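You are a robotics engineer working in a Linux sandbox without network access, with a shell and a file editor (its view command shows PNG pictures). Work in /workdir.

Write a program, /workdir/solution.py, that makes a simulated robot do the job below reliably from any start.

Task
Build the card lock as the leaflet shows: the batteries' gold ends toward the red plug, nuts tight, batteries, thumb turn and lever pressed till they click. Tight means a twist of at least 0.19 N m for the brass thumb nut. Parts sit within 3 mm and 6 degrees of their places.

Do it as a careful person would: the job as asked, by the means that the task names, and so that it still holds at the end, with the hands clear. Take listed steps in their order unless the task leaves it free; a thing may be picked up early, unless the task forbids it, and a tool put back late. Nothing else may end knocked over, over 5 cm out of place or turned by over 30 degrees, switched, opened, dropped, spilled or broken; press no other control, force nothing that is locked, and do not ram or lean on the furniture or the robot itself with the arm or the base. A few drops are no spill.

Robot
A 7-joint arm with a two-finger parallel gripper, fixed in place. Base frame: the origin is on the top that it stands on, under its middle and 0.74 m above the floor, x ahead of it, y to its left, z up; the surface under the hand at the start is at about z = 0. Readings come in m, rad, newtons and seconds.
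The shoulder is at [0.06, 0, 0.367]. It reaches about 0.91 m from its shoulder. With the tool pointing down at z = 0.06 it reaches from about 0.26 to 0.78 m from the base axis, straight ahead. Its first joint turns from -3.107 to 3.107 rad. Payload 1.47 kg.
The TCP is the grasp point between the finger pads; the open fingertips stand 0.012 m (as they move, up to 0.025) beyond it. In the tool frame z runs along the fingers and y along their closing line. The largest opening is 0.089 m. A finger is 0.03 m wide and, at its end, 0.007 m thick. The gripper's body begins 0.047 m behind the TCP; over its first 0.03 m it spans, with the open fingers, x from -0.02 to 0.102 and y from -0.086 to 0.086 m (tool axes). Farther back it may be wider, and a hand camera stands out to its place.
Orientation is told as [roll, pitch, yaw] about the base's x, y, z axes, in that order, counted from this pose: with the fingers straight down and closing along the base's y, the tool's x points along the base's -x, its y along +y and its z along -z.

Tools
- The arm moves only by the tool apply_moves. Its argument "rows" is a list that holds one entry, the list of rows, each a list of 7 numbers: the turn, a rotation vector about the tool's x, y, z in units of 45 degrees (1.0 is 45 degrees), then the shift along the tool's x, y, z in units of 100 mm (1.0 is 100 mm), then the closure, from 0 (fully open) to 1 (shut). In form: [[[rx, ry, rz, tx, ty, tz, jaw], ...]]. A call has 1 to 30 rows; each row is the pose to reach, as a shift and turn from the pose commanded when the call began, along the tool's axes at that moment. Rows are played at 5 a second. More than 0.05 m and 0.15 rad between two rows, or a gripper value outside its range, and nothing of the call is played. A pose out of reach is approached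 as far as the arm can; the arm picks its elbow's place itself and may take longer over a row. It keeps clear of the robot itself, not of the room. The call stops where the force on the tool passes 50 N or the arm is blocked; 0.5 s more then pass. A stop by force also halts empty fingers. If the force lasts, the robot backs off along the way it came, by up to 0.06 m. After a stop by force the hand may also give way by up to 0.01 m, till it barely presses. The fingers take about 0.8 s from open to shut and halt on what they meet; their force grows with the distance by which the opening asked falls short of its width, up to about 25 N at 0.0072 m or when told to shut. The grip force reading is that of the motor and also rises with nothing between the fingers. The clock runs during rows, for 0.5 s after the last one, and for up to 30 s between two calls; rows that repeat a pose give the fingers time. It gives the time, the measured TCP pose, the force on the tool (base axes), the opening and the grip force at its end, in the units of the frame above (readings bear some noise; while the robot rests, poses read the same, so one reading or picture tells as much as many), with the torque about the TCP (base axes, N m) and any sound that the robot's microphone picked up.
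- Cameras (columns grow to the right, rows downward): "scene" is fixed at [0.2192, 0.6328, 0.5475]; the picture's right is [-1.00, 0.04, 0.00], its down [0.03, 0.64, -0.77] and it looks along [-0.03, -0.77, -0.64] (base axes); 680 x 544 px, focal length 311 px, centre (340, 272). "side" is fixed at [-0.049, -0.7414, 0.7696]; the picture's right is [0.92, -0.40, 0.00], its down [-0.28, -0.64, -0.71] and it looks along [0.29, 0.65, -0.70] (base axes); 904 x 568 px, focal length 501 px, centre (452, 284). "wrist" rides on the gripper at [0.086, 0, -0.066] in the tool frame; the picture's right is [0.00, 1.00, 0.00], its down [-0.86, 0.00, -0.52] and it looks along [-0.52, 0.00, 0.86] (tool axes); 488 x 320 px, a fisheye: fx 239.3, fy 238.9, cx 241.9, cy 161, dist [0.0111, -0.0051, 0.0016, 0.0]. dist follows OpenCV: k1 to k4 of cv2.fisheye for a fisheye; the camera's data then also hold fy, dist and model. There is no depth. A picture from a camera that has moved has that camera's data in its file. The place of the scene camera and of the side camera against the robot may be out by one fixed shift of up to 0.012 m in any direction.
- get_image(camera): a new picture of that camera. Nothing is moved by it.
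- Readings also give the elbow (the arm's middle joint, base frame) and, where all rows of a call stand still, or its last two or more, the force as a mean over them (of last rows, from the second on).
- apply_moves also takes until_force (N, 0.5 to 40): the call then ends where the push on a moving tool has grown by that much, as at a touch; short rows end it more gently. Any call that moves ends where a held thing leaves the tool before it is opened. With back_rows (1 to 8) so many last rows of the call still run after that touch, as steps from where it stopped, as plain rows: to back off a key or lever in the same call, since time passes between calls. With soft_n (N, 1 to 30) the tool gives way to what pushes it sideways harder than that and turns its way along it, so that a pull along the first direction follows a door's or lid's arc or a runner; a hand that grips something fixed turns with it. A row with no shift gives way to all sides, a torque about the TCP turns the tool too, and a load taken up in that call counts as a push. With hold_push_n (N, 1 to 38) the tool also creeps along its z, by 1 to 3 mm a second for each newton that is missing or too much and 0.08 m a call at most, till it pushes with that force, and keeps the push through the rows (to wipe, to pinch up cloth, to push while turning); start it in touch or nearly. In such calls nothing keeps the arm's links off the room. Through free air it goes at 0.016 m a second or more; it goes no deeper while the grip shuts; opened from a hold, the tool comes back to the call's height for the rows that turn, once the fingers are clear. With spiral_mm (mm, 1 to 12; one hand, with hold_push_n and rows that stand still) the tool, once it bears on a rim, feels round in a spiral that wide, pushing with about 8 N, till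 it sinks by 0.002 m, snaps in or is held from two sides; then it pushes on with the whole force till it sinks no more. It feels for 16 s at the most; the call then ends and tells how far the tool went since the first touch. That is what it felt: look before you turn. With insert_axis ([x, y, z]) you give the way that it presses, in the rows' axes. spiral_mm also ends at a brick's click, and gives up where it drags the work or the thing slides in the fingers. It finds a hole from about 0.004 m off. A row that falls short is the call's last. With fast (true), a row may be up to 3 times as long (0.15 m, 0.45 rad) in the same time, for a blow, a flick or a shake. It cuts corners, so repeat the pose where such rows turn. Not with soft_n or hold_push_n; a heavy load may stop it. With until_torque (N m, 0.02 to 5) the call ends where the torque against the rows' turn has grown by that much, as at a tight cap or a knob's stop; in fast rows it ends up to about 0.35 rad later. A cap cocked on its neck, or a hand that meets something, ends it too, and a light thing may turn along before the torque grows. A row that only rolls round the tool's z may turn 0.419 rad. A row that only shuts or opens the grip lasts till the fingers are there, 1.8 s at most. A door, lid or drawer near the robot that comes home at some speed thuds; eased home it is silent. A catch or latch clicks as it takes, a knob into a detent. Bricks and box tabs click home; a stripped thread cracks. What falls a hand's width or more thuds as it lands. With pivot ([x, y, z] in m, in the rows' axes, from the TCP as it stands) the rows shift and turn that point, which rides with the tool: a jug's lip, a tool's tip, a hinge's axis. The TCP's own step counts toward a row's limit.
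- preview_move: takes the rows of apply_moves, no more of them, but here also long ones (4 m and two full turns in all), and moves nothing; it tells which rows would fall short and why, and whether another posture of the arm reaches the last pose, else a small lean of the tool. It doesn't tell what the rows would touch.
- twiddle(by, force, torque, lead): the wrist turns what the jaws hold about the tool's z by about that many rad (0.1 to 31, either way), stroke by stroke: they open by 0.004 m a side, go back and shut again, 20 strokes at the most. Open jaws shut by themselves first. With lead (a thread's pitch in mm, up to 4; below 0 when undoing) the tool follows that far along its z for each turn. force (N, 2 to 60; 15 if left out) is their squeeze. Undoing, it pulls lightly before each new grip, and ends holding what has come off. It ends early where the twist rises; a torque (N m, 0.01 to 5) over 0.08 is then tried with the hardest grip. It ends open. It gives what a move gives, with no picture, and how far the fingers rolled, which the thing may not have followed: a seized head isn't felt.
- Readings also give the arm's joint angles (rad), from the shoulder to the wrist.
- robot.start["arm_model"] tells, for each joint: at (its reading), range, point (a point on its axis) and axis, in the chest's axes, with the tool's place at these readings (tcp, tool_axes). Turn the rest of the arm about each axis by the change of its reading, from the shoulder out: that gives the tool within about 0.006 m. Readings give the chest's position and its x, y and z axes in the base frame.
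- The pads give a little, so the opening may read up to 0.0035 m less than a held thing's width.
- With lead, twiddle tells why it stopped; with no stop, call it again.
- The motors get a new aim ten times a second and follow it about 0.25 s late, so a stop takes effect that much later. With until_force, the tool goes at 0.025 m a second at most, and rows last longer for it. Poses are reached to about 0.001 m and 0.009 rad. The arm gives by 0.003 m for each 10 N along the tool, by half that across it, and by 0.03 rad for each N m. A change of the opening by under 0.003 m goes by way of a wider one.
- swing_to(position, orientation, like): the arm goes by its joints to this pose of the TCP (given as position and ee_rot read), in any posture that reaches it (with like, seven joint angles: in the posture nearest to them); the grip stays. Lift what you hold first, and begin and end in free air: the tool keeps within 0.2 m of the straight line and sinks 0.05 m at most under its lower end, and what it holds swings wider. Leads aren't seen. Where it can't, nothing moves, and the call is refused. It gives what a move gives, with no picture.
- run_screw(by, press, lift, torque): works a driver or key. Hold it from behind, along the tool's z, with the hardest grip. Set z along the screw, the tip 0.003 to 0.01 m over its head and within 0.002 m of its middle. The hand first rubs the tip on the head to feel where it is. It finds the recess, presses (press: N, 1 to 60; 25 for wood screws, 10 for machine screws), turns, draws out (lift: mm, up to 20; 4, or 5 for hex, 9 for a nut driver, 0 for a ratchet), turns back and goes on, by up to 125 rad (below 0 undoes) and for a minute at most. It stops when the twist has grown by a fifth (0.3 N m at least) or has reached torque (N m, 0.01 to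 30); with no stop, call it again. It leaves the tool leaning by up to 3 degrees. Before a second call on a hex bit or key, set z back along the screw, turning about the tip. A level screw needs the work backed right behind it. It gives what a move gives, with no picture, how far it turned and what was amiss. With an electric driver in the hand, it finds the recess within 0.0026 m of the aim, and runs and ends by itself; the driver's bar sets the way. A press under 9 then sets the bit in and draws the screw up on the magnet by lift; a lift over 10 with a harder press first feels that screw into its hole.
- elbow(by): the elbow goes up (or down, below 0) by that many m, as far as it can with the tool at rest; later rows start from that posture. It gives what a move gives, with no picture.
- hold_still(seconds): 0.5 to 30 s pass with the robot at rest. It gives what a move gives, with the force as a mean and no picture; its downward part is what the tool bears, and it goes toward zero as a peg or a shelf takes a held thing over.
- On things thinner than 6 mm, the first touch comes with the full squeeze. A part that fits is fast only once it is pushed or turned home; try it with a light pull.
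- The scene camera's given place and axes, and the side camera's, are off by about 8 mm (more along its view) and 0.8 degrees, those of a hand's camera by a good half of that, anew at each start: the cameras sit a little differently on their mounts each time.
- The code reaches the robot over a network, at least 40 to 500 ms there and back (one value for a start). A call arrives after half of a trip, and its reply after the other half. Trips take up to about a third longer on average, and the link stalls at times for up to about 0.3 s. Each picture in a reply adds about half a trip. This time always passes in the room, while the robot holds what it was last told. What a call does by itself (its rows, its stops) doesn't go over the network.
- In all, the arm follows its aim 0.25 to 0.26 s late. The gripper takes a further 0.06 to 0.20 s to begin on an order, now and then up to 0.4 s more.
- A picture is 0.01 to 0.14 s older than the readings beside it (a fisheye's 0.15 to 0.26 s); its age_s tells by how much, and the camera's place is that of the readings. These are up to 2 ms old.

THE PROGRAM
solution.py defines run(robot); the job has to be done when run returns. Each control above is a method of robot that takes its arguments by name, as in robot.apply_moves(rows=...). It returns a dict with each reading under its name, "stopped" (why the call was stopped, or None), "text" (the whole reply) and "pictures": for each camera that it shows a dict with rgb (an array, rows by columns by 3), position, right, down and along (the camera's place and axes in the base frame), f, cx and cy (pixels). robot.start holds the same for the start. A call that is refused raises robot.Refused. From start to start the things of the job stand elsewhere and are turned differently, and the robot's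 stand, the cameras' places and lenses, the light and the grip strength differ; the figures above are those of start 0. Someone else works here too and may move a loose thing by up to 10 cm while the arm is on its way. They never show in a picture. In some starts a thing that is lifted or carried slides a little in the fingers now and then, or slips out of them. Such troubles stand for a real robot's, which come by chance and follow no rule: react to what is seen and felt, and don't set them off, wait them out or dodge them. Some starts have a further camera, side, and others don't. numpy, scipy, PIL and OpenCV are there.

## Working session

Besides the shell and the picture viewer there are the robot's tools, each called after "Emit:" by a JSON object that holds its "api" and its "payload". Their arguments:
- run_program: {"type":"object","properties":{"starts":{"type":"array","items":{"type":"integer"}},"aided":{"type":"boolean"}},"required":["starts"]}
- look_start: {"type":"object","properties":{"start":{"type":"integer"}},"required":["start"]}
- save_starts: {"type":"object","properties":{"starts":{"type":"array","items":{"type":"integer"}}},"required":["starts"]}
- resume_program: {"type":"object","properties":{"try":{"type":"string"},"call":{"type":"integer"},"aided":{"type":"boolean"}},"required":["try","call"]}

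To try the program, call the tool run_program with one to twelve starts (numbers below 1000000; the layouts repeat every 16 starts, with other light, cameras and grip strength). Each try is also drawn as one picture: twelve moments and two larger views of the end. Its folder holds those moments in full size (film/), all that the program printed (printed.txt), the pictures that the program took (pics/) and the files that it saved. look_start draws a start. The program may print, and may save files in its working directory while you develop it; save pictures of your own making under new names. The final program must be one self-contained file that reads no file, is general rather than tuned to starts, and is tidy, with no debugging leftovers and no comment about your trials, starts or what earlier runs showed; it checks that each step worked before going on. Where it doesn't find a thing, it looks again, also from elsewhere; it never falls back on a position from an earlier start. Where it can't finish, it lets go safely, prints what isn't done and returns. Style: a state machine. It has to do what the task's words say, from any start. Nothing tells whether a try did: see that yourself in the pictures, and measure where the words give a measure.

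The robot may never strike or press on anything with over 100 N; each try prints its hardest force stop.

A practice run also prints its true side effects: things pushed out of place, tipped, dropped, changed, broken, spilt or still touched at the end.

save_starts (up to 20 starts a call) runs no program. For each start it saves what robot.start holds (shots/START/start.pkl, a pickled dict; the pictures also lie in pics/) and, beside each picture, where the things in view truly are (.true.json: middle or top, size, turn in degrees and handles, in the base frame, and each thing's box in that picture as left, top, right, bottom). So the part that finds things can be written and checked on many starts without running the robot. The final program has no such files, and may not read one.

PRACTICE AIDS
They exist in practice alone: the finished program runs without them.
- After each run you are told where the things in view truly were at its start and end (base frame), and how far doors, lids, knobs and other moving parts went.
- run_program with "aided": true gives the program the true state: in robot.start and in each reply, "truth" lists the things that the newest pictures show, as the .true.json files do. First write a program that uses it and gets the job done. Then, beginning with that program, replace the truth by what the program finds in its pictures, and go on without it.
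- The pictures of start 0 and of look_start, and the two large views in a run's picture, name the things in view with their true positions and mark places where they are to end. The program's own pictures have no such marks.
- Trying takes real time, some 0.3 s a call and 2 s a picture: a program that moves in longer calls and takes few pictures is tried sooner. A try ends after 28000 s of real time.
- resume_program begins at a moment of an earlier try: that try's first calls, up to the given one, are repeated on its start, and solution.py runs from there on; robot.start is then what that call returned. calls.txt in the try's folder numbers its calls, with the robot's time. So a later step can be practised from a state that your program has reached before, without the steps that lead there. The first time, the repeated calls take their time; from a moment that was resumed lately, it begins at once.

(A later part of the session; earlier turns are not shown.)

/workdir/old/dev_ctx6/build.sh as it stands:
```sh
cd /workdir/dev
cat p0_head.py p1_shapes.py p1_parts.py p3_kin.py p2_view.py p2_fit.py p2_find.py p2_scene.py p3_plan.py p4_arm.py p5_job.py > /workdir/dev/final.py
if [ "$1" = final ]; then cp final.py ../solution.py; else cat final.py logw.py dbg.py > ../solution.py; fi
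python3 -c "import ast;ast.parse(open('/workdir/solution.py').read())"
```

```bash
cd /workdir && ls dev old | head -80 && cat dev/build.sh && wc -l dev/p[0-5]_*.py
```

```text
dev:
aligns.pkl
base16.pkl
build.sh
cal.pkl
cal2.pkl
dbg.py
dims.py
drops.py
ds.py
e1.py
e2.py
e3.py
e4.py
e5.py
e6.py
e7.py
e8.py
ed.py
ev18.sh
final.py
first.py
fit0.py
k0.py
k1.py
k2.py
k3.py
k4.py
k5.py
lay.pkl
layouts.pkl
ld.py
lib0.py
lint.py
logw.py
mc_far.txt
mc_near.txt
mkcal.py
moves.pkl
p0_head.py
p1_parts.py
p1_shapes.py
p2_find.py
p2_fit.py
p2_scene.py
p2_stray.py
p2_view.py
p3_kin.py
p3_plan.py
p4_arm.py
p5_job.py
probe.py
probeD.pkl
resume.txt
rp.py
sh.sh
sn.py
swings.npy
t1.py
t10.py
t100.py
t101.py
t102.py
t103.py
t104.py
t105.py
t106.py
t107.py
t108.py
t109.py
t11.py
t110.py
t111.py
t112.py
t113.py
t114.py
t115.py
t116.py
t117.py
t12.py
cd /workdir/dev
cat p0_head.py p1_shapes.py p1_parts.py p3_kin.py p2_view.py p2_fit.py p2_find.py p2_scene.py p2_stray.py p3_plan.py p4_arm.py p5_job.py > /workdir/dev/final.py
if [ "$1" = final ]; then cp final.py ../solution.py; else cat final.py logw.py dbg.py $1 > ../solution.py; fi
python3 -c "import ast;ast.parse(open('/workdir/solution.py').read())"
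    97 dev/p0_head.py
   177 dev/p1_parts.py
   143 dev/p1_shapes.py
   127 dev/p2_find.py
    66 dev/p2_fit.py
   196 dev/p2_scene.py
   140 dev/p2_stray.py
    89 dev/p2_view.py
   232 dev/p3_kin.py
   233 dev/p3_plan.py
   111 dev/p4_arm.py
   677 dev/p5_job.py
  2288 total
```

```bash
cd /workdir && cp solution.py /tmp/debug_build.py && bash dev/build.sh final && diff old/final_040.py solution.py; awk 'length>120' solution.py | wc -l
```

```text
644a645
>                         lengths[[i, j]] += 0.1  # so that the search turns to other postures before long
1729,1730c1730,1734
<         rows = sorted(self.before, key=lambda row: norm(row[0] - self.arm.q))
<         return [(q, self.view(), earlier) for q, earlier in rows if self.travel(q)]
---
>         rows = {}
>         for k, (q, earlier) in list(enumerate(sorted(self.before, key=lambda row: norm(row[0] - self.arm.q)))) * 2:
>             if k not in rows and self.travel(q):
>                 rows[k] = (q, self.view(), earlier)
>         return list(rows.values())
2132c2136,2137
<         if certainty < (0.6 if step.kind is BATTERY else 0.4) or (abs(miss) > (0.0035, 0.0035, 0.0022)).any():
---
>         needed = (0.6 if step.kind is BATTERY else 0.4) - 0.06 * min(self.regrips, 2)
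>         if certainty < needed or (abs(miss) > (0.0035, 0.0035, 0.0022)).any():
2226a2232
>         self.followed = []
2244a2251,2258
>     def lift_off_seat(self):
>         """Draws a held part that is on its seat straight up, without force; tells whether it is clear now."""
>         arm, step = self.arm, self.step
>         if self.above is None or not is_near(step.kind, arm.at @ self.held, self.target):
>             return True
>         height = step.rise + HOVER - step.rest - self.height_left()
>         return height < HOVER / 2 or arm.move(shifted(arm.aim, UP * height), 0.003, until_force=12.0)
> 
2246c2260
<         """Gets clear. A part that is still held is put down; one that was lost is looked for."""
---
>         """Gets clear. A part that is still held is put down; one that is lost or has stuck fast is looked for."""
2250c2264
<         if self.is_holding():
---
>         if self.is_holding() and self.lift_off_seat():
0
```

```bash
cd /workdir && cat dev/p0_head.py dev/p3_kin.py
```

```text
"""Builds the card lock: a state machine that finds, fetches, fits and checks each part in the leaflet's order."""
import itertools
import re
from collections import namedtuple
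from contextlib import suppress
from functools import cached_property

import cv2
import numpy as np
from scipy import ndimage
from scipy.sparse.csgraph import dijkstra
from scipy.spatial import ConvexHull
from scipy.spatial.transform import Rotation

MM = 1e-3
PI = np.pi
UP = np.array([0.0, 0.0, 1.0])


# ---------------------------------------------------------------- poses (4 x 4 matrices)

def pose(shift=(0, 0, 0), turn=(0, 0, 0)):
    """The pose with this origin and this rotation vector."""
    T = np.eye(4)
    T[:3, :3] = cv2.Rodrigues(np.array(turn, float))[0]
    T[:3, 3] = shift
    return T


def flat(x, y, z=0.0, yaw=0.0):
    return pose((x, y, z), (0, 0, yaw))


def inverse(T):
    out = np.eye(4)
    out[:3, :3] = T[:3, :3].T
    out[:3, 3] = -T[:3, :3].T @ T[:3, 3]
    return out


def carry(T, points):
    """The points as moved by a pose, or by each of a stack of poses."""
    return np.asarray(points) @ np.swapaxes(T[..., :3, :3], -1, -2) + (T[:3, 3] if T.ndim == 2 else T[..., None, :3, 3])


def turned_about(point, turn):
    return pose(point, turn) @ pose(-np.array(point))


def turn_between(a, b):
    """The shortest turn from one direction to another."""
    axis = np.cross(a, b) + (1e-12, 0, 0)
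    return axis / norm(axis) * np.arctan2(norm(axis), np.dot(a, b))


def shifted(T, by):
    out = T.copy()
    out[:3, 3] += by
    return out


def turn_of(T):
    return Rotation.from_matrix(T[:3, :3]).as_rotvec()


def yaw_of(T):
    return np.arctan2(T[1, 0], T[0, 0])


def tilt_of(T):
    return np.arccos(np.clip(T[..., 2, 2], -1, 1))


def wrap(angle, period=2 * PI):
    return (angle + period / 2) % period - period / 2


def norm(vectors):
    return np.linalg.norm(vectors, axis=-1)


def unit(vectors):
    return vectors / (norm(vectors)[..., None] + 1e-12)


FINGERS_DOWN = np.diag([-1.0, 1.0, -1.0, 1.0])


def tool_pose(reading):
    T = np.eye(4)
    T[:3, :3] = Rotation.from_euler("xyz", reading["ee_rot"]).as_matrix()
    T[:3, 3] = reading["position"]
    return T @ FINGERS_DOWN


def angles_of(T):
    return Rotation.from_matrix((T @ FINGERS_DOWN)[:3, :3]).as_euler("xyz")


# ---------------------------------------------------------------- the robot's body

SHOULDER = np.array([0.06, 0.0, 0.367])
UPPER_ARM = np.array([0.0525, 0.0, 0.293])
FOREARM = np.array([-0.0775, 0.0, 0.3425])
WRIST_TO_TCP = np.array([-0.076, 0.0, 0.247])
JOINT_LOW = np.array([-2.9, -1.5, -2.9, 0.6, -2.98, -1.2, -2.95])
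JOINT_HIGH = np.array([2.9, 1.9, 2.9, 3.1, 2.98, 2.0, 2.95])
WIDEST = 0.0887
# The robot's plate, its foot, its column with the margin that the robot keeps from it, and the post behind.
STAND = [box(0, 43, 277, 347, 68, 100), drum(0, 0, 226, 0, 70), drum(60, 0, 142, 100, 430),
         drum(-90, 170, 90, 100, 1500)]


def about(axis, angles):
    """Rotation matrices about the y (1) or the z axis (2)."""
    c, s = np.cos(angles), np.sin(angles)
    R = np.zeros(np.shape(angles) + (3, 3))
    i, j = (axis + 1) % 3, (axis + 2) % 3
    R[..., axis, axis], R[..., i, i], R[..., j, j], R[..., j, i], R[..., i, j] = 1, c, c, s, -s
    return R


def links(q):
    """For rows of joint angles: the elbow, the wrist, the forearm's axes and the tool's pose."""
    upper = about(2, q[:, 0]) @ about(1, q[:, 1]) @ about(2, q[:, 2])
    fore = upper @ about(1, q[:, 3])
    hand = fore @ about(2, q[:, 4]) @ about(1, q[:, 5])
    elbow = SHOULDER + upper @ UPPER_ARM
    wrist = elbow + fore @ FOREARM
    T = np.tile(np.eye(4), (len(q), 1, 1))
    T[:, :3, :3], T[:, :3, 3] = hand @ about(2, q[:, 6] + PI), wrist + hand @ WRIST_TO_TCP
    return elbow, wrist, fore, T


def postures(T):
    """The joint angles that give this tool pose, one row for each of many places of the elbow."""
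    def axes(a, b):
        return np.stack([a, b, np.cross(a, b)], -1)

    q7 = np.tile(np.linspace(JOINT_LOW[6], JOINT_HIGH[6], 170), 2)
    side = np.repeat([1.0, -1.0], len(q7) // 2)
    hand = T[:3, :3] @ about(2, -q7 - PI)
    reach = T[:3, 3] - hand @ WRIST_TO_TCP - SHOULDER
    bend = (norm(reach) ** 2 - UPPER_ARM @ UPPER_ARM - FOREARM @ FOREARM) / (2 * norm(UPPER_ARM) * norm(FOREARM))
    q4 = np.arccos(bend.clip(-1, 1)) + np.arctan2(*UPPER_ARM[::2]) - np.arctan2(*FOREARM[::2])
    own_line, own_forearm = unit(UPPER_ARM + about(1, q4) @ FOREARM), about(1, q4)[:, :, 2]
    along = (own_line * own_forearm).sum(1)
    own_aside = own_forearm - along[:, None] * own_line
    line, hinge = unit(reach), hand[:, :, 1]
    slant = (line * hinge).sum(1)
    square = hinge - slant[:, None] * line
    swivel = -along * slant / (norm(own_aside) * norm(square) + 1e-12)
    aside = (swivel[:, None] * unit(square)
             + (side * np.sqrt(1 - swivel.clip(-1, 1) ** 2))[:, None] * np.cross(line, unit(square)))
    upper = axes(line, aside) @ axes(own_line, unit(own_aside)).transpose(0, 2, 1)
    wrist = (upper @ about(1, q4)).transpose(0, 2, 1) @ hand
    q = np.stack([np.arctan2(upper[:, 1, 2], upper[:, 0, 2]), np.arccos(upper[:, 2, 2].clip(-1, 1)),
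                  np.arctan2(upper[:, 2, 1], -upper[:, 2, 0]), q4, np.arctan2(-wrist[:, 0, 1], wrist[:, 1, 1]),
                  np.arctan2(-wrist[:, 2, 0], wrist[:, 2, 2]), q7], 1)[(abs(bend) < 1) & (abs(swivel) < 1)]
    mirrored = q.copy()
    mirrored[:, [0, 2]], mirrored[:, 1] = wrap(q[:, [0, 2]] + PI), -q[:, 1]
    q = np.vstack([q, mirrored])
    return q[((q >= JOINT_LOW) & (q <= JOINT_HIGH)).all(1)]


def is_awkward(q):
    """Whether the wrist is both turned and nearly straight, where the robot often finds no way to a posture."""
    return (abs(q[:, 5]) < 0.3) & (abs(q[:, 4]) > 0.6)


def strain(q):
    """How far postures are from the plain one, with the elbow up and the joints clear of their ends."""
    room = np.minimum(q - JOINT_LOW, JOINT_HIGH - q)
    cramped = (1 - room / [0.3, 0.3, 0.3, 0.1, 0.3, 0.3, 0.4]).clip(0).sum(1)
    return 0.6 * abs(q[:, 2]) + 0.4 * abs(q[:, 4]) + 0.5 * cramped + is_awkward(q)


def stops_between(a, b):
    """Postures on the straight way in joint space to which the robot swings without a detour, the best first."""
    q = np.linspace(a, b, int(abs(b - a)[:6].max() / 0.15) + 2)
    points, ranked = links(q)[3][:, :3, 3], []
    for k in range(1, len(q)):
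        stray = norm(points[:k + 1] - np.linspace(points[0], points[k], k + 1)).max()
        sink = min(points[0, 2], points[k, 2]) - points[:k + 1, 2].min()
        if k == 1 or stray < 0.1 and sink < 0.02 and k < 15:
            ranked.append((k < len(q) - 1 and (k > 8 or is_awkward(q)[k]), -k))
    return [q[-k] for _, k in sorted(ranked)]


def fingertip(width):
    """How far the fingertips stand beyond the TCP at this opening."""
    return np.sqrt(0.055 ** 2 - (width / 2 - 0.0089) ** 2) - 0.030


def finger_balls(width):
    """The fingers as balls, in the tool's frame."""
    pad, tip = width / 2 / MM, fingertip(width) / MM
    rows = [(x, pad + 3.5, tip - back, 3.5) for x in (-13, -6.5, 0, 6.5, 13) for back in (3.5, 12)]
    rows += [(x, pad + 6, tip - back, 6) for x in (-10, 0, 10) for back in (22, 32)]
    rows += [(x, pad + 10, tip - 46, 10) for x in (-6, 6)] + [(x, pad + 25, tip - 61, 13) for x in (-4, 4)]
    bulge = np.arcsin((pad - 8.9) / 55) + 0.33
    rows += [(x, 35 + 51 * np.sin(bulge), 51 * np.cos(bulge) - 91, 9.5) for x in (-3, 3)]
    rows += [(0, (pad + 26 + 35) / 2, (tip - 61 - 91) / 2, 20)]
    return np.vstack([rows, np.array(rows) * [1, -1, 1, 1]]) * MM


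BODY_BALLS = np.array([(0, 20, -70, 20), (0, -20, -70, 20), (0, 18, -107, 36), (0, -18, -107, 36), (0, 0, -140, 45),
                       (0, 0, -180, 45), (0, 0, -225, 50), (-48, 0, -120, 25), (-48, 0, -145, 25), (92, 0, -81, 23),
                       (65, 0, -108, 15), (0, 46, -145, 38), (0, -46, -145, 38)]) * MM
# The robot keeps these from its own body as well.
MARGIN_BALLS = np.array([(5, 25, -61, 29), (5, -25, -61, 29), (-44, 0, -94, 28),
                         (-8, 14, -103, 40), (-8, -14, -103, 40)]) * MM


def hand_balls(width):
    return np.vstack([finger_balls(width), BODY_BALLS])


def balls_at(T, balls):
    """The balls carried by one pose or by a stack of them."""
    centres = carry(T, balls[:, :3])
    return np.concatenate([centres, np.broadcast_to(balls[:, 3:], centres.shape[:-1] + (1,))], -1)


def arm_balls(q):
    """The forearm and the wrist as balls, for rows of joint angles."""
    elbow, wrist, fore, _ = links(q)
    centres = np.stack([elbow, wrist - 0.24 * fore[:, :, 2], wrist - 0.16 * fore[:, :, 2],
                        wrist - 0.08 * fore[:, :, 2], wrist], 1)
    sizes = np.broadcast_to(np.array([0.07, 0.05, 0.05, 0.055, 0.06])[:, None], (len(q), 5, 1))
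    return np.concatenate([centres, sizes], -1)


class Space:
    """The postures and the ways that are open to the arm among some solids; the hand and its load are given as balls.
    Shunned postures are those that the robot has refused or failed to work from."""

    TRAVEL = np.array([1, 1.5, 0.7, 1.5, 0.4, 0.5, 0.2])
    MARGIN = 0.022

    def __init__(self, balls, solids, shunned):
        self.balls, self.solids, self.shunned = balls, solids, np.reshape(shunned, (-1, 7))

    def gaps(self, q):
        """For rows of joint angles: the least gap to the robot's own body, and that to the solids."""
        moving = np.concatenate([balls_at(links(q)[3], self.balls), arm_balls(q)], 1)
        housing = SHOULDER + 0.05 * about(2, q[:, 0])[:, :, 1]
        own = [(norm(moving[..., :3] - housing[:, None]) - moving[..., 3]).min(1) - 0.078,
               clearance(moving, STAND), clearance(balls_at(links(q)[3], MARGIN_BALLS), STAND)]
        return np.min(own, 0), clearance(moving, self.solids)

    def is_shunned(self, q):
        return (abs(q[:, None] - self.shunned).max(-1) < 0.2).any(1)

    def posture(self, T, near=None, pull=3.0, margin=0.002, unlike=()):
        """The easiest clear posture for this pose, drawn toward a given one and unlike some others, and its cost."""
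        q = postures(T)
        q = q[~self.is_shunned(q) & (abs(q[:, None] - np.reshape(unlike, (-1, 7))).max(-1) > 0.5).all(1)]
        costs = strain(q) + (0 if near is None else pull * norm(q - near))
        order = np.argsort(costs)
        for batch in (order[:6], order[6::3]):
            if len(batch):
                own, _ = Space(self.balls, [], []).gaps(q[batch])
                good = (own > margin) & (clearance(arm_balls(q[batch]), self.solids) > 0.015)
                if good.any():
                    return q[batch[good.argmax()]], costs[batch[good.argmax()]]
        return None, np.inf

    def is_clear(self, a, b):
        """Whether the straight way in joint space keeps clear; close to its ends it may be as tight as they are."""
        count = int(norm((b - a) * [1, 1, 0.7, 0.8, 0.4, 0.5, 0.3]) / 0.03) + 3
        q = a + np.linspace(0, 1, count)[:, None] * (b - a)
        if (links(q)[3][:, 2, 2] > -0.35).any() or (self.is_shunned(q) & (abs(q - a).max(1) > 0.3)).any():
            return False
        eased = 0.002 * np.arange(count)
        return all((gap > np.minimum(wanted, np.minimum(gap[0] + eased, gap[-1] + eased[::-1]) - 0.004)).all()
                   for gap, wanted in zip(self.gaps(q), (0.01, self.MARGIN)))

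    def stations(self, start, goal):
        """Postures above the two ends and between them, and a few in the open."""
        wishes = []
        for q, T in zip((start, goal), links(np.array([start, goal]))[3]):
            out = (T[:3, 3] - SHOULDER) * [1, 1, 0]
            spans = {0, *np.clip(0.33 - norm(out), -np.array((0.02, 0.05, 0.1, 1)), (0.02, 0.05, 0.1, 1))}
            wishes += [(shifted(T, rise * UP + span * unit(out)), q)
                       for rise in (0, 0.03, 0.08, 0.16, 0.26) for span in spans]
        for q in (start + share * (goal - start) for share in (0.25, 0.5, 0.75)):
            T = links(q[None])[3][0]
            wishes += [(shifted(T, (height - T[2, 3]) * UP), q) for height in (0.16, 0.25, 0.35)]
        for azimuth, height, roll in itertools.product((-1.0, 0.0, 1.0), (0.2, 0.33), (-2, 0, 2)):
            wishes.append((flat(0.06, 0, height, azimuth) @ flat(0.33, 0, 0, PI + roll) @ FINGERS_DOWN, None))
        found = [self.posture(T, q, margin=0.012)[0] for T, q in wishes]
        return np.reshape([q for q in found if q is not None], (-1, 7))

    def scatter(self, start, goal, rng):
        """Random postures round the straight way, most of them near its ends."""
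        shares = rng.uniform(-0.5, 1.5, (400, 1)).clip(0, 1)
        q = start + shares * (goal - start) + rng.normal(size=(400, 7)) * rng.uniform(0.05, 0.4, (400, 1))
        return q[((q > JOINT_LOW) & (q < JOINT_HIGH)).all(1)]

    def route(self, start, goal):
        """Postures that lead from start to goal on clear straight ways, or None."""
        if self.is_clear(start, goal):
            return [goal]
        nodes, verdicts, rng = np.array([start, goal]), {}, np.random.default_rng(0)
        for attempt in range(4):
            more = self.scatter(start, goal, rng) if attempt else self.stations(start, goal)
            own, other = self.gaps(more)
            usable = (own > 0.012) & (other > self.MARGIN) & ~self.is_shunned(more) & ~is_awkward(more)
            nodes = np.vstack([nodes, more[usable][:80]])
            lengths = norm((nodes[:, None] - nodes) * self.TRAVEL) + 0.25
            for (i, j), clear in verdicts.items():
                lengths[i, j] = lengths[j, i] = lengths[i, j] if clear else np.inf
            for _ in range(250):
                total, before = dijkstra(lengths, indices=1, return_predecessors=True)
                if not np.isfinite(total[0]):
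                    break
                path = [0]
                while path[-1] != 1:
                    path.append(before[path[-1]])
                for i, j in zip(path, path[1:]):
                    verdicts[i, j] = verdicts.get((i, j)) or self.is_clear(nodes[i], nodes[j])
                    if not verdicts[i, j]:
                        lengths[i, j] = lengths[j, i] = np.inf
                        lengths[[i, j]] += 0.1  # so that the search turns to other postures before long
                        break
                else:
                    return list(nodes[path[1:]])
        return None
```

```bash
cd /workdir && cat dev/p4_arm.py && sed -n 1,330p dev/p5_job.py
```

```text
# ---------------------------------------------------------------- driving the arm

class Setback(Exception):
    """A move or a check didn't work out."""


class OutOfReach(Setback):
    """The arm couldn't follow a straight move from its present posture."""


class Arm:
    """The robot's controls in terms of poses. `aim` is the pose commanded, `at` the pose measured."""

    def __init__(self, robot):
        self.robot, self.jaw, self.has_clicked = robot, 0.0, False
        self.note(robot.start)
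        self.aim = self.at.copy()

    def note(self, reply):
        self.at, self.q = tool_pose(reply), np.array(reply["joint angles"])
        self.width, self.force = reply["grip_width"], np.array(reply["ft_force"])
        self.stopped = reply["stopped"] or ""
        self.fell_short = any("out of reach" in name for name in reply)
        for sound in re.findall("snap|click|pop", str(reply.get("heard"))):
            self.has_clicked = sound != "pop"

    def call(self, control, **arguments):
        self.note(getattr(self.robot, control)(**arguments))
        if self.stopped or self.fell_short:
            self.aim = self.at.copy()
        if "left the tool" in self.stopped:
            raise Setback("the part slipped out of the fingers")
        if self.fell_short:
            raise OutOfReach("a pose was out of reach")

    def move(self, T, step=0.015, rest=1, **options):
        """Goes straight to the pose; tells whether it got there without a stop."""
        way = inverse(self.aim) @ T
        turn, shift = turn_of(way), way[:3, 3]
        count = max(1, int(np.ceil(max(norm(shift) / step, norm(turn) / 0.1))))
        done = min(count, 30 - rest)
        rows = [[*(turn * k / count / (PI / 4)).tolist(), *(shift * k / count / 0.1).tolist(), self.jaw]
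                for k in range(1, done + 1)]
        self.call("apply_moves", rows=[rows + rows[-1:] * rest], **options)
        if self.stopped:
            return False
        self.aim = self.aim @ pose(shift * done / count, turn * done / count)
        return done == count or self.move(T, step, rest, **options)

    def must_move(self, T, **options):
        if not self.move(T, **options):
            raise Setback(f"the hand was stopped: {self.stopped}")

    def rise(self, height, **options):
        self.must_move(shifted(self.aim, UP * height), **options)

    def retreat(self, distance):
        """Backs off along the fingers or, where that can't be done, upward."""
        for way in (-self.aim[:3, 2], UP):
            with suppress(OutOfReach):
                if self.move(shifted(self.aim, way * distance), 0.008, until_force=10.0):
                    return

    def push(self, T, force, step=0.0015):
        """Goes toward the pose until the push has grown to this force, and then stops leaning."""
        if self.move(T, step, until_force=force) and norm((self.aim - self.at)[:3, 3]) > 0.002:
            self.move(self.at)

    def corrected(self, T, gain=0.8):
        """The pose to command for T, given how far the hand now lies off its aim."""
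        off = inverse(self.at) @ self.aim
        return T @ pose(gain * off[:3, 3].clip(-0.003, 0.003), gain * turn_of(off).clip(-0.02, 0.02))

    def swing(self, q):
        """Goes to a posture close by; tells whether the robot agreed to."""
        T = links(q[None])[3][0]
        try:
            self.call("swing_to", position=T[:3, 3].tolist(), orientation=angles_of(T).tolist(), like=q.tolist())
        except self.robot.Refused:
            return False
        if self.stopped:
            raise Setback(f"the arm was stopped: {self.stopped}")
        self.aim = T
        return True

    def sweep(self, goal):
        """Goes straight in joint space, in swings that leave the robot no choice of way; tells whether it got there."""
        start = self.q
        while start is not None and norm(start - goal) > 1e-6:
            start = next((q for q in stops_between(start, goal)[:12] if self.swing(q)), None)
        return start is not None

    def open_to(self, width):
        jaw = float(np.clip(1 - width / WIDEST, 0, 1))
        if jaw != self.jaw:
            self.jaw = jaw
            self.move(self.aim)

    def screw(self, torque):
        """Turns what is between the fingers for a while; tells whether the twist has reached the torque."""
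        self.call("twiddle", by=31.0, force=15.0, torque=torque, lead=1.0)
        self.aim, self.jaw = self.at.copy(), 1 - self.width / WIDEST
        if self.width < 0.015:
            raise Setback("the fingers lost what they were turning")
        return "torque asked for" in self.stopped

    def picture(self):
        self.call("hold_still", seconds=0.5)
        return self.robot.get_image(camera="wrist")["pictures"]["wrist"]["rgb"]


# ---------------------------------------------------------------- the job

HOVER = 0.014
NUT_TORQUE = 0.28
MOST_SETBACKS, MOST_STATES = 16, 400  # for one step
FIRST_LOOKS = ((-0.6, 0.3), (0.6, 0.3), (0, 0.3), (-1.3, 0.35), (1.3, 0.35), (-0.5, 0.45), (0.5, 0.45))  # rad, m
LOW_THINGS = box(0, 0, 4000, 4000, -100, 25)  # what may lie on the table unseen
TAPS = [(radius * np.cos(angle), radius * np.sin(angle), 0) for radius, count in ((0, 1), (0.0012, 6), (0.0024, 11))
        for angle in np.arange(count) * 2 * PI / count]


class Job:
    """The state machine. Each state is a method that returns the next one; a Setback leads to `recover`."""

    def __init__(self, robot):
        self.arm, self.camera, self.scene = Arm(robot), Camera(robot.start), Scene()
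        self.rng, self.todo, self.flaws = np.random.default_rng(0), list(STEPS), []
        self.unseen = self.focus = None  # the spots of the table that are still to be looked at, and where to begin
        self.views = []  # the first views of the room
        self.before = []  # postures with their views of the lock after the last step
        self.datum = None  # the lock's pose as it shows from those postures
        self.has_overview = False
        self.begin_step()

    def begin_step(self):
        self.shunned, self.entry = [], None  # postures that didn't work, and the one last gone to
        self.source = self.part = self.grasp = self.purpose = None  # what is fetched, how and what for
        self.held = self.target = self.above = None  # the part's pose in the hand, its seat and the posture over that
        self.trim = np.zeros(3)  # how far the hand's idea of the seat is out
        self.is_astray, self.stray = False, None  # whether the part has left its place, and how it was found lying
        self.clues, self.followed = [], []  # where it may be, and where it has been looked for closely
        self.evidence, self.expected = [], []  # views of the lock since it was lost, and its pose if it was put down
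        self.states = self.setbacks = self.sweeps = self.hunts = self.tries = self.regrips = 0

    def run(self):
        state = self.find_lock
        while state:
            self.states += 1
            if state != self.finish and (self.states > MOST_STATES or self.setbacks > MOST_SETBACKS):
                state = self.finish
            try:
                state = state()
            except (Setback, self.arm.robot.Refused, ValueError, IndexError) as setback:
                print("Setback:", setback)
                self.setbacks += 1
                self.shunned += [self.entry] * (isinstance(setback, OutOfReach) and self.entry is not None)
                state = None if state == self.finish else self.recover
        undone = self.flaws + [f"{step.kind.name} not fitted" for step in self.todo]
        print("Not done: " + ", ".join(undone) if undone else "The lock is built.")

    @property
    def step(self):
        return self.todo[0]

    # ------------------------------------------------------------ getting about and looking

    def space(self):
        balls = hand_balls(self.arm.width)
        if self.held is not None:
            balls = np.vstack([balls, part_balls(self.part.kind, inverse(self.held))])
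        return Space(balls, self.scene.obstacles() + [LOW_THINGS], self.shunned)

    def travel(self, goal):
        """Goes to the posture by a clear route; tells whether it got there."""
        self.entry = goal
        for attempt in range(5):
            space, higher = self.space(), shifted(self.arm.aim, UP * 0.04)
            if attempt in (2, 4) and clearance(balls_at(higher, space.balls), STAND + space.solids) > 0.01:
                self.arm.move(higher, until_force=6.0)
            way = space.route(self.arm.q, goal)
            if way is None:
                break
            refused = next((q for q in way if not self.arm.sweep(q)), None)
            if refused is None:
                return True
            self.shunned.append(refused)
        self.shunned.append(goal)
        return False

    def view(self):
        return View(self.camera, self.arm.picture(), self.arm.at, self.arm.width)

    def look_at(self, point, distance, yaws=None, leans=(0.3, 0.1, 0.5, -0.1, -0.4, 0.8)):
        """A view with the point near its middle, or None if there is no such place for the hand."""
        space, best = self.space(), (np.inf, None)
        screens = [solid for solid in self.scene.covers() if solid.distance(point) > 0.015]
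        ahead = carry(self.camera.mount, np.array([0, -0.13, 0.99]) * distance)
        yaws = azimuth_of(point) + PI + np.arange(-3, 5) * PI / 4 if yaws is None else yaws
        for (rank, lean), yaw in itertools.product(enumerate(leans), yaws):
            T = flat(0, 0, 0, yaw) @ pose(turn=(0, lean, 0)) @ FINGERS_DOWN
            T = shifted(T, point - T[:3, :3] @ ahead)
            if (0.2 * rank < best[0] and clearance(balls_at(T, space.balls), space.solids) > 0.02
                    and not hidden(point[None], (T @ self.camera.mount)[:3, 3], screens, -0.008)[0]):
                q, cost = space.posture(T, self.arm.q, 0.1, 0.025)
                best = (cost + 0.2 * rank, q) if cost + 0.2 * rank < best[0] else best
        return self.view() if best[1] is not None and self.travel(best[1]) else None

    def open_spots(self):
        return self.unseen[np.array([self.scene.on_table(spot) for spot in self.unseen], bool)]

    def look_further(self):
        """A view of the part of the table that is next to be looked at, or None when nothing is left."""
        self.arm.open_to(WIDEST)
        while True:
            spots = self.open_spots()
            if not len(spots):
                return None
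            point = spots[((norm(spots[:, None] - spots) < 0.15) @ np.exp(-norm(spots - self.focus) / 0.2)).argmax()]
            self.unseen = self.unseen[norm(self.unseen - point) > 0.05]
            view = self.look_at(point, 0.32)
            if view:
                return view

    def look_at_lock(self):
        """Views of the lock from the same places as before: rows of the posture, the new view and the earlier one."""
        self.arm.open_to(WIDEST)
        rows = {}
        for k, (q, earlier) in list(enumerate(sorted(self.before, key=lambda row: norm(row[0] - self.arm.q)))) * 2:
            if k not in rows and self.travel(q):
                rows[k] = (q, self.view(), earlier)
        return list(rows.values())

    def tick_off(self, view):
        spots = self.unseen
        self.unseen = spots[~(view.shows(view.project(spots)) & ~hidden(spots, view.eye, self.scene.covers(), 0.003)
                              & (norm(spots - view.eye) < min(0.48, 1.45 * view.eye[2])))]

    def observe(self, view):
        self.scene.observe(view)
        self.tick_off(view)

    def suspect(self, point, radius):
        """Something has changed round this point, so it has to be looked at again."""
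        spots = spots_in_reach()
        self.focus = point * [1, 1, 0]
        self.unseen = np.unique(np.vstack([self.unseen, spots[norm(spots - self.focus) < radius]]), axis=0)

    # ------------------------------------------------------------ states: getting to know the room

    def find_lock(self):
        arm, scene = self.arm, self.scene
        arm.open_to(WIDEST)
        arm.rise(max(0, 0.32 - arm.aim[2, 3]), step=0.04, rest=0)
        self.views = []
        for azimuth, radius in FIRST_LOOKS:
            point = carry(flat(*SHOULDER[:2], 0, azimuth), (radius, 0, 0))
            point += self.rng.normal(0, 0.02 * bool(self.setbacks), 3)
            view = self.look_at(point, 0.42, [azimuth + PI], [0.2])
            self.views += [view] * (view is not None)
            if len(self.views) > 1:
                self.camera.table_tone = table_tone(self.views)
                for view in self.views:
                    scene.map_table(view)
                    scene.find_base(view)
                if scene.base:
                    scene.find_leaflet(self.views)
                    return self.calibrate
        raise Setback("the lock base wasn't found")

    def calibrate(self):
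        """Looks at the base from several sides, and fits its pose and the camera's place on the hand together."""
        scene, near, given = self.scene, [], self.camera.mount
        for x, yaw in ((0.1, 0), (0.1, PI / 2), (0.1, PI), (-0.1, PI), (-0.1, PI / 2), (-0.1, 0)):
            yaws = yaw_of(scene.facing) + yaw + np.array([0, 0.4, -0.4])
            view = self.look_at(carry(scene.facing, (x, 0, 0.047)), 0.19, yaws, [0, 0.2, -0.2])
            near += [view] * (view is not None)
        self.views += near
        fit = fit_base_and_mount(scene.base.T, near, self.views)
        if fit.match < 0.78:
            scene.base, self.camera.mount = None, given
            raise Setback("the lock base doesn't match its pictures")
        scene.base.T, scene.table = fit.T, scene.table[:0]
        scene.find_leaflet(self.views)
        self.unseen, self.focus = spots_in_reach(), fit.T[:3, 3]
        for view in self.views:
            scene.map_table(view)
        for view in self.views:
            self.observe(view)
        return self.record

    def record(self):
        """Takes the first views of the lock against which each step is checked."""
        scene = self.scene
        yaws = yaw_of(scene.facing) + np.array([-2, -1.57, -1.14, 1.14, 1.57, 2])
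        for x, leans in ((-0.09, [0.4, 0.2]), (0.0, [-0.1, 0.8, 0.1]), (0.09, [0.4, 0.2]))[len(self.before):]:
            view = self.look_at(carry(scene.facing, (x, 0, 0.05)), 0.24, yaws, leans)
            self.before += [(self.arm.q, view)] * (view is not None)
        if len(self.before) < 2:
            raise Setback("the lock can't be viewed")
        self.datum = refine(BASE.looks, scene.base.T, [view for _, view in self.before], ON_SEAT, (3, 2, 1.5, 1.5)).T
        return self.survey

    def survey(self):
        """Looks closely at what is in doubt, and where it hasn't looked yet, until the parts needed are known."""
        scene = self.scene
        needed = [source_kind(step) for step in self.todo[:1 if self.has_overview else None]]
        missing = [kind for kind in needed if sum(thing.is_sure for thing in scene.of_kind(kind)) < needed.count(kind)]
        if not missing:
            self.has_overview, self.sweeps = True, 0
            return self.choose
        doubtful = [thing for kind in missing for thing in scene.of_kind(kind)
                    if not thing.is_sure and thing.visits < 2]
        if doubtful:
            doubtful[0].visits, doubtful[0].grade = doubtful[0].visits + 1, min(doubtful[0].grade, 2.0)
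            self.arm.open_to(WIDEST)
            view = self.look_at(doubtful[0].T[:3, 3] + 0.01 * UP, 0.27 - 0.04 * doubtful[0].visits)
        else:
            view = self.look_further()
        if view:
            self.observe(view)
        return self.survey if view or doubtful else self.start_afresh

    def start_afresh(self):
        """The table has been looked over in vain: forgets what may be mistaken, and looks once more."""
        if self.has_overview:
            self.sweeps += 1
            self.scene.things = [thing for thing in self.scene.things
                                 if thing.is_sure and (thing.kind.radius > 0.05 or self.sweeps != 2)]
            self.suspect(self.focus, 2.0)
        self.has_overview = True
        return self.survey if self.sweeps < 3 else self.begin_hunt

    # ------------------------------------------------------------ states: fetching a part

    def part_at(self, thing):
        if thing is self.stray:
            return thing
        if thing.kind is BLOCK:
            return Thing(SPINDLE, thing.T @ flat(0, 0, 0.004))
        lifted = any(tray.hull()[0].distance(thing.T[:3, 3]) < 0 for tray in self.scene.of_kind(TRAY))
        return Thing(thing.kind, flat(*thing.T[:2, 3], 0.004 * lifted, yaw_of(thing.T)))

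    def seat_for(self, hold, width):
        """The cheapest of the step's seats for a part held like this: its cost, its pose and the posture above it."""
        step, solids, best = self.step, self.scene.obstacles(), (np.inf, None, None)
        for seat in seats_of(step, self.scene.base.T):
            T = seat @ hold
            lowest = shifted(T, UP * (0.011 if step.kind is BATTERY else step.rest))
            q, cost = way_in(lowest, shifted(T, UP * (step.rise + HOVER)), width + 0.006, solids, self.shunned,
                             None if self.held is None else self.arm.q)
            best = (cost, seat, q) if cost < best[0] else best
        return best

    def way_to(self, thing, grasp, near=None):
        T = self.part_at(thing).T @ grasp.hold
        solids = self.scene.obstacles(thing) + placed(BLOCK.hull[:1], thing.T) * (thing.kind is BLOCK)
        return way_in(T, backed_off(T), grasp.opening, solids, self.shunned, near)

    def exact_plans(self, thing):
        """The grasps with which the thing can be both taken and fitted."""
        for grasp in exact_grasps(self.step.kind) * bool(tilt_of(thing.T) < 0.01):
            if self.way_to(thing, grasp)[0] is not None:
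                seat_cost, seat, above = self.seat_for(grasp.hold, grasp.width)
                if seat is not None:
                    entry, cost = self.way_to(thing, grasp, above)
                    if entry is not None:
                        yield Plan(grasp.cost + cost + seat_cost - thing.trust, thing, grasp, entry)

    def rough_plans(self, thing):
        """The grasps with which the thing can at least be taken."""
        part, others = self.part_at(thing), self.scene.obstacles(thing)
        for grasp in pinches(part, others, self.rng):
            if clearance(balls_at(part.T @ grasp.hold, finger_balls(grasp.width)), others) > 0.0005:
                entry, cost = self.way_to(thing, grasp)
                if entry is not None:
                    yield Plan(grasp.cost + cost, thing, grasp, entry)

    def shove_plans(self, thing):
        """The ways to shove a thing out of a place where it can't be taken; the fingers may brush past other things."""
        part = self.part_at(thing)
        others = [Solid(solid.T, solid.half - 0.002, solid.is_round) for solid in self.scene.obstacles(thing)]
        for grasp in shoves(part, others, self.rng) if thing.kind is not BLOCK else []:
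            entry, cost = way_in(part.T @ grasp.hold, backed_off(part.T @ grasp.hold), 0, others, self.shunned)
            if entry is not None:
                yield Plan(grasp.cost + cost, thing, grasp, entry)

    def sources(self):
        if self.stray:
            return [self.stray]
        return [thing for thing in self.scene.of_kind(source_kind(self.step)) if thing.is_sure]

    def choose(self):
        """Picks the part and the grasp for the next step, and goes there."""
        scene, things = self.scene, self.sources()
        for plans_for, self.purpose in ((self.exact_plans, self.bring), (self.rough_plans, self.set_down),
                                        (self.shove_plans, self.shove)):
            plans = [plan for thing in things for plan in itertools.islice(plans_for(thing), 60)]
            if plans:
                _, self.source, self.grasp, entry = min(plans, key=lambda plan: plan.cost)
                self.arm.open_to(self.grasp.opening)
                if not self.travel(entry):
                    raise Setback(f"no way to the {self.step.kind.name}")
                return self.approach
        for thing in scene.things:
            if any(norm((thing.T - other.T)[:2, 3]) < 0.15 for other in things):
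                thing.grade = thing.visits = 0
        raise Setback(f"no grasp for the {self.step.kind.name}")

    def measure_source(self):
        """Looks at the part to be taken once more; tells whether it still lies about where the grasp was planned."""
        kind, planned, grade = self.source.kind, self.part_at(self.source).T, self.source.grade
        self.source.grade = 0
        self.observe(self.view())
        self.source.grade = self.source.grade or grade
        for thing in self.scene.of_kind(kind):
            if is_near(kind, thing.T, planned):
                self.source, thing.T = thing, nearest_twin(kind, thing.T, planned)
                return True
        self.suspect(planned[:3, 3], 0.13)
        return False

    def approach(self):
        """Measures the part from close by, twice on the way down, and follows it if it has moved a little."""
        arm, entry = self.arm, self.arm.aim
        for distance in (0.025, 0.004):
            if self.source is not self.stray and not self.measure_source():
                arm.must_move(entry, rest=0)
                return self.survey
            self.part = self.part_at(self.source)
            T = self.part.T @ self.grasp.hold
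            if distance > 0.01:
                arm.must_move(backed_off(T, distance + 0.02), rest=0)
                arm.must_move(backed_off(T, distance), step=0.01, until_force=6.0)
        self.reach(T)
        return self.shove if self.purpose == self.shove else self.take

    def reach(self, T):
        """The last of the way to a grasp."""
```

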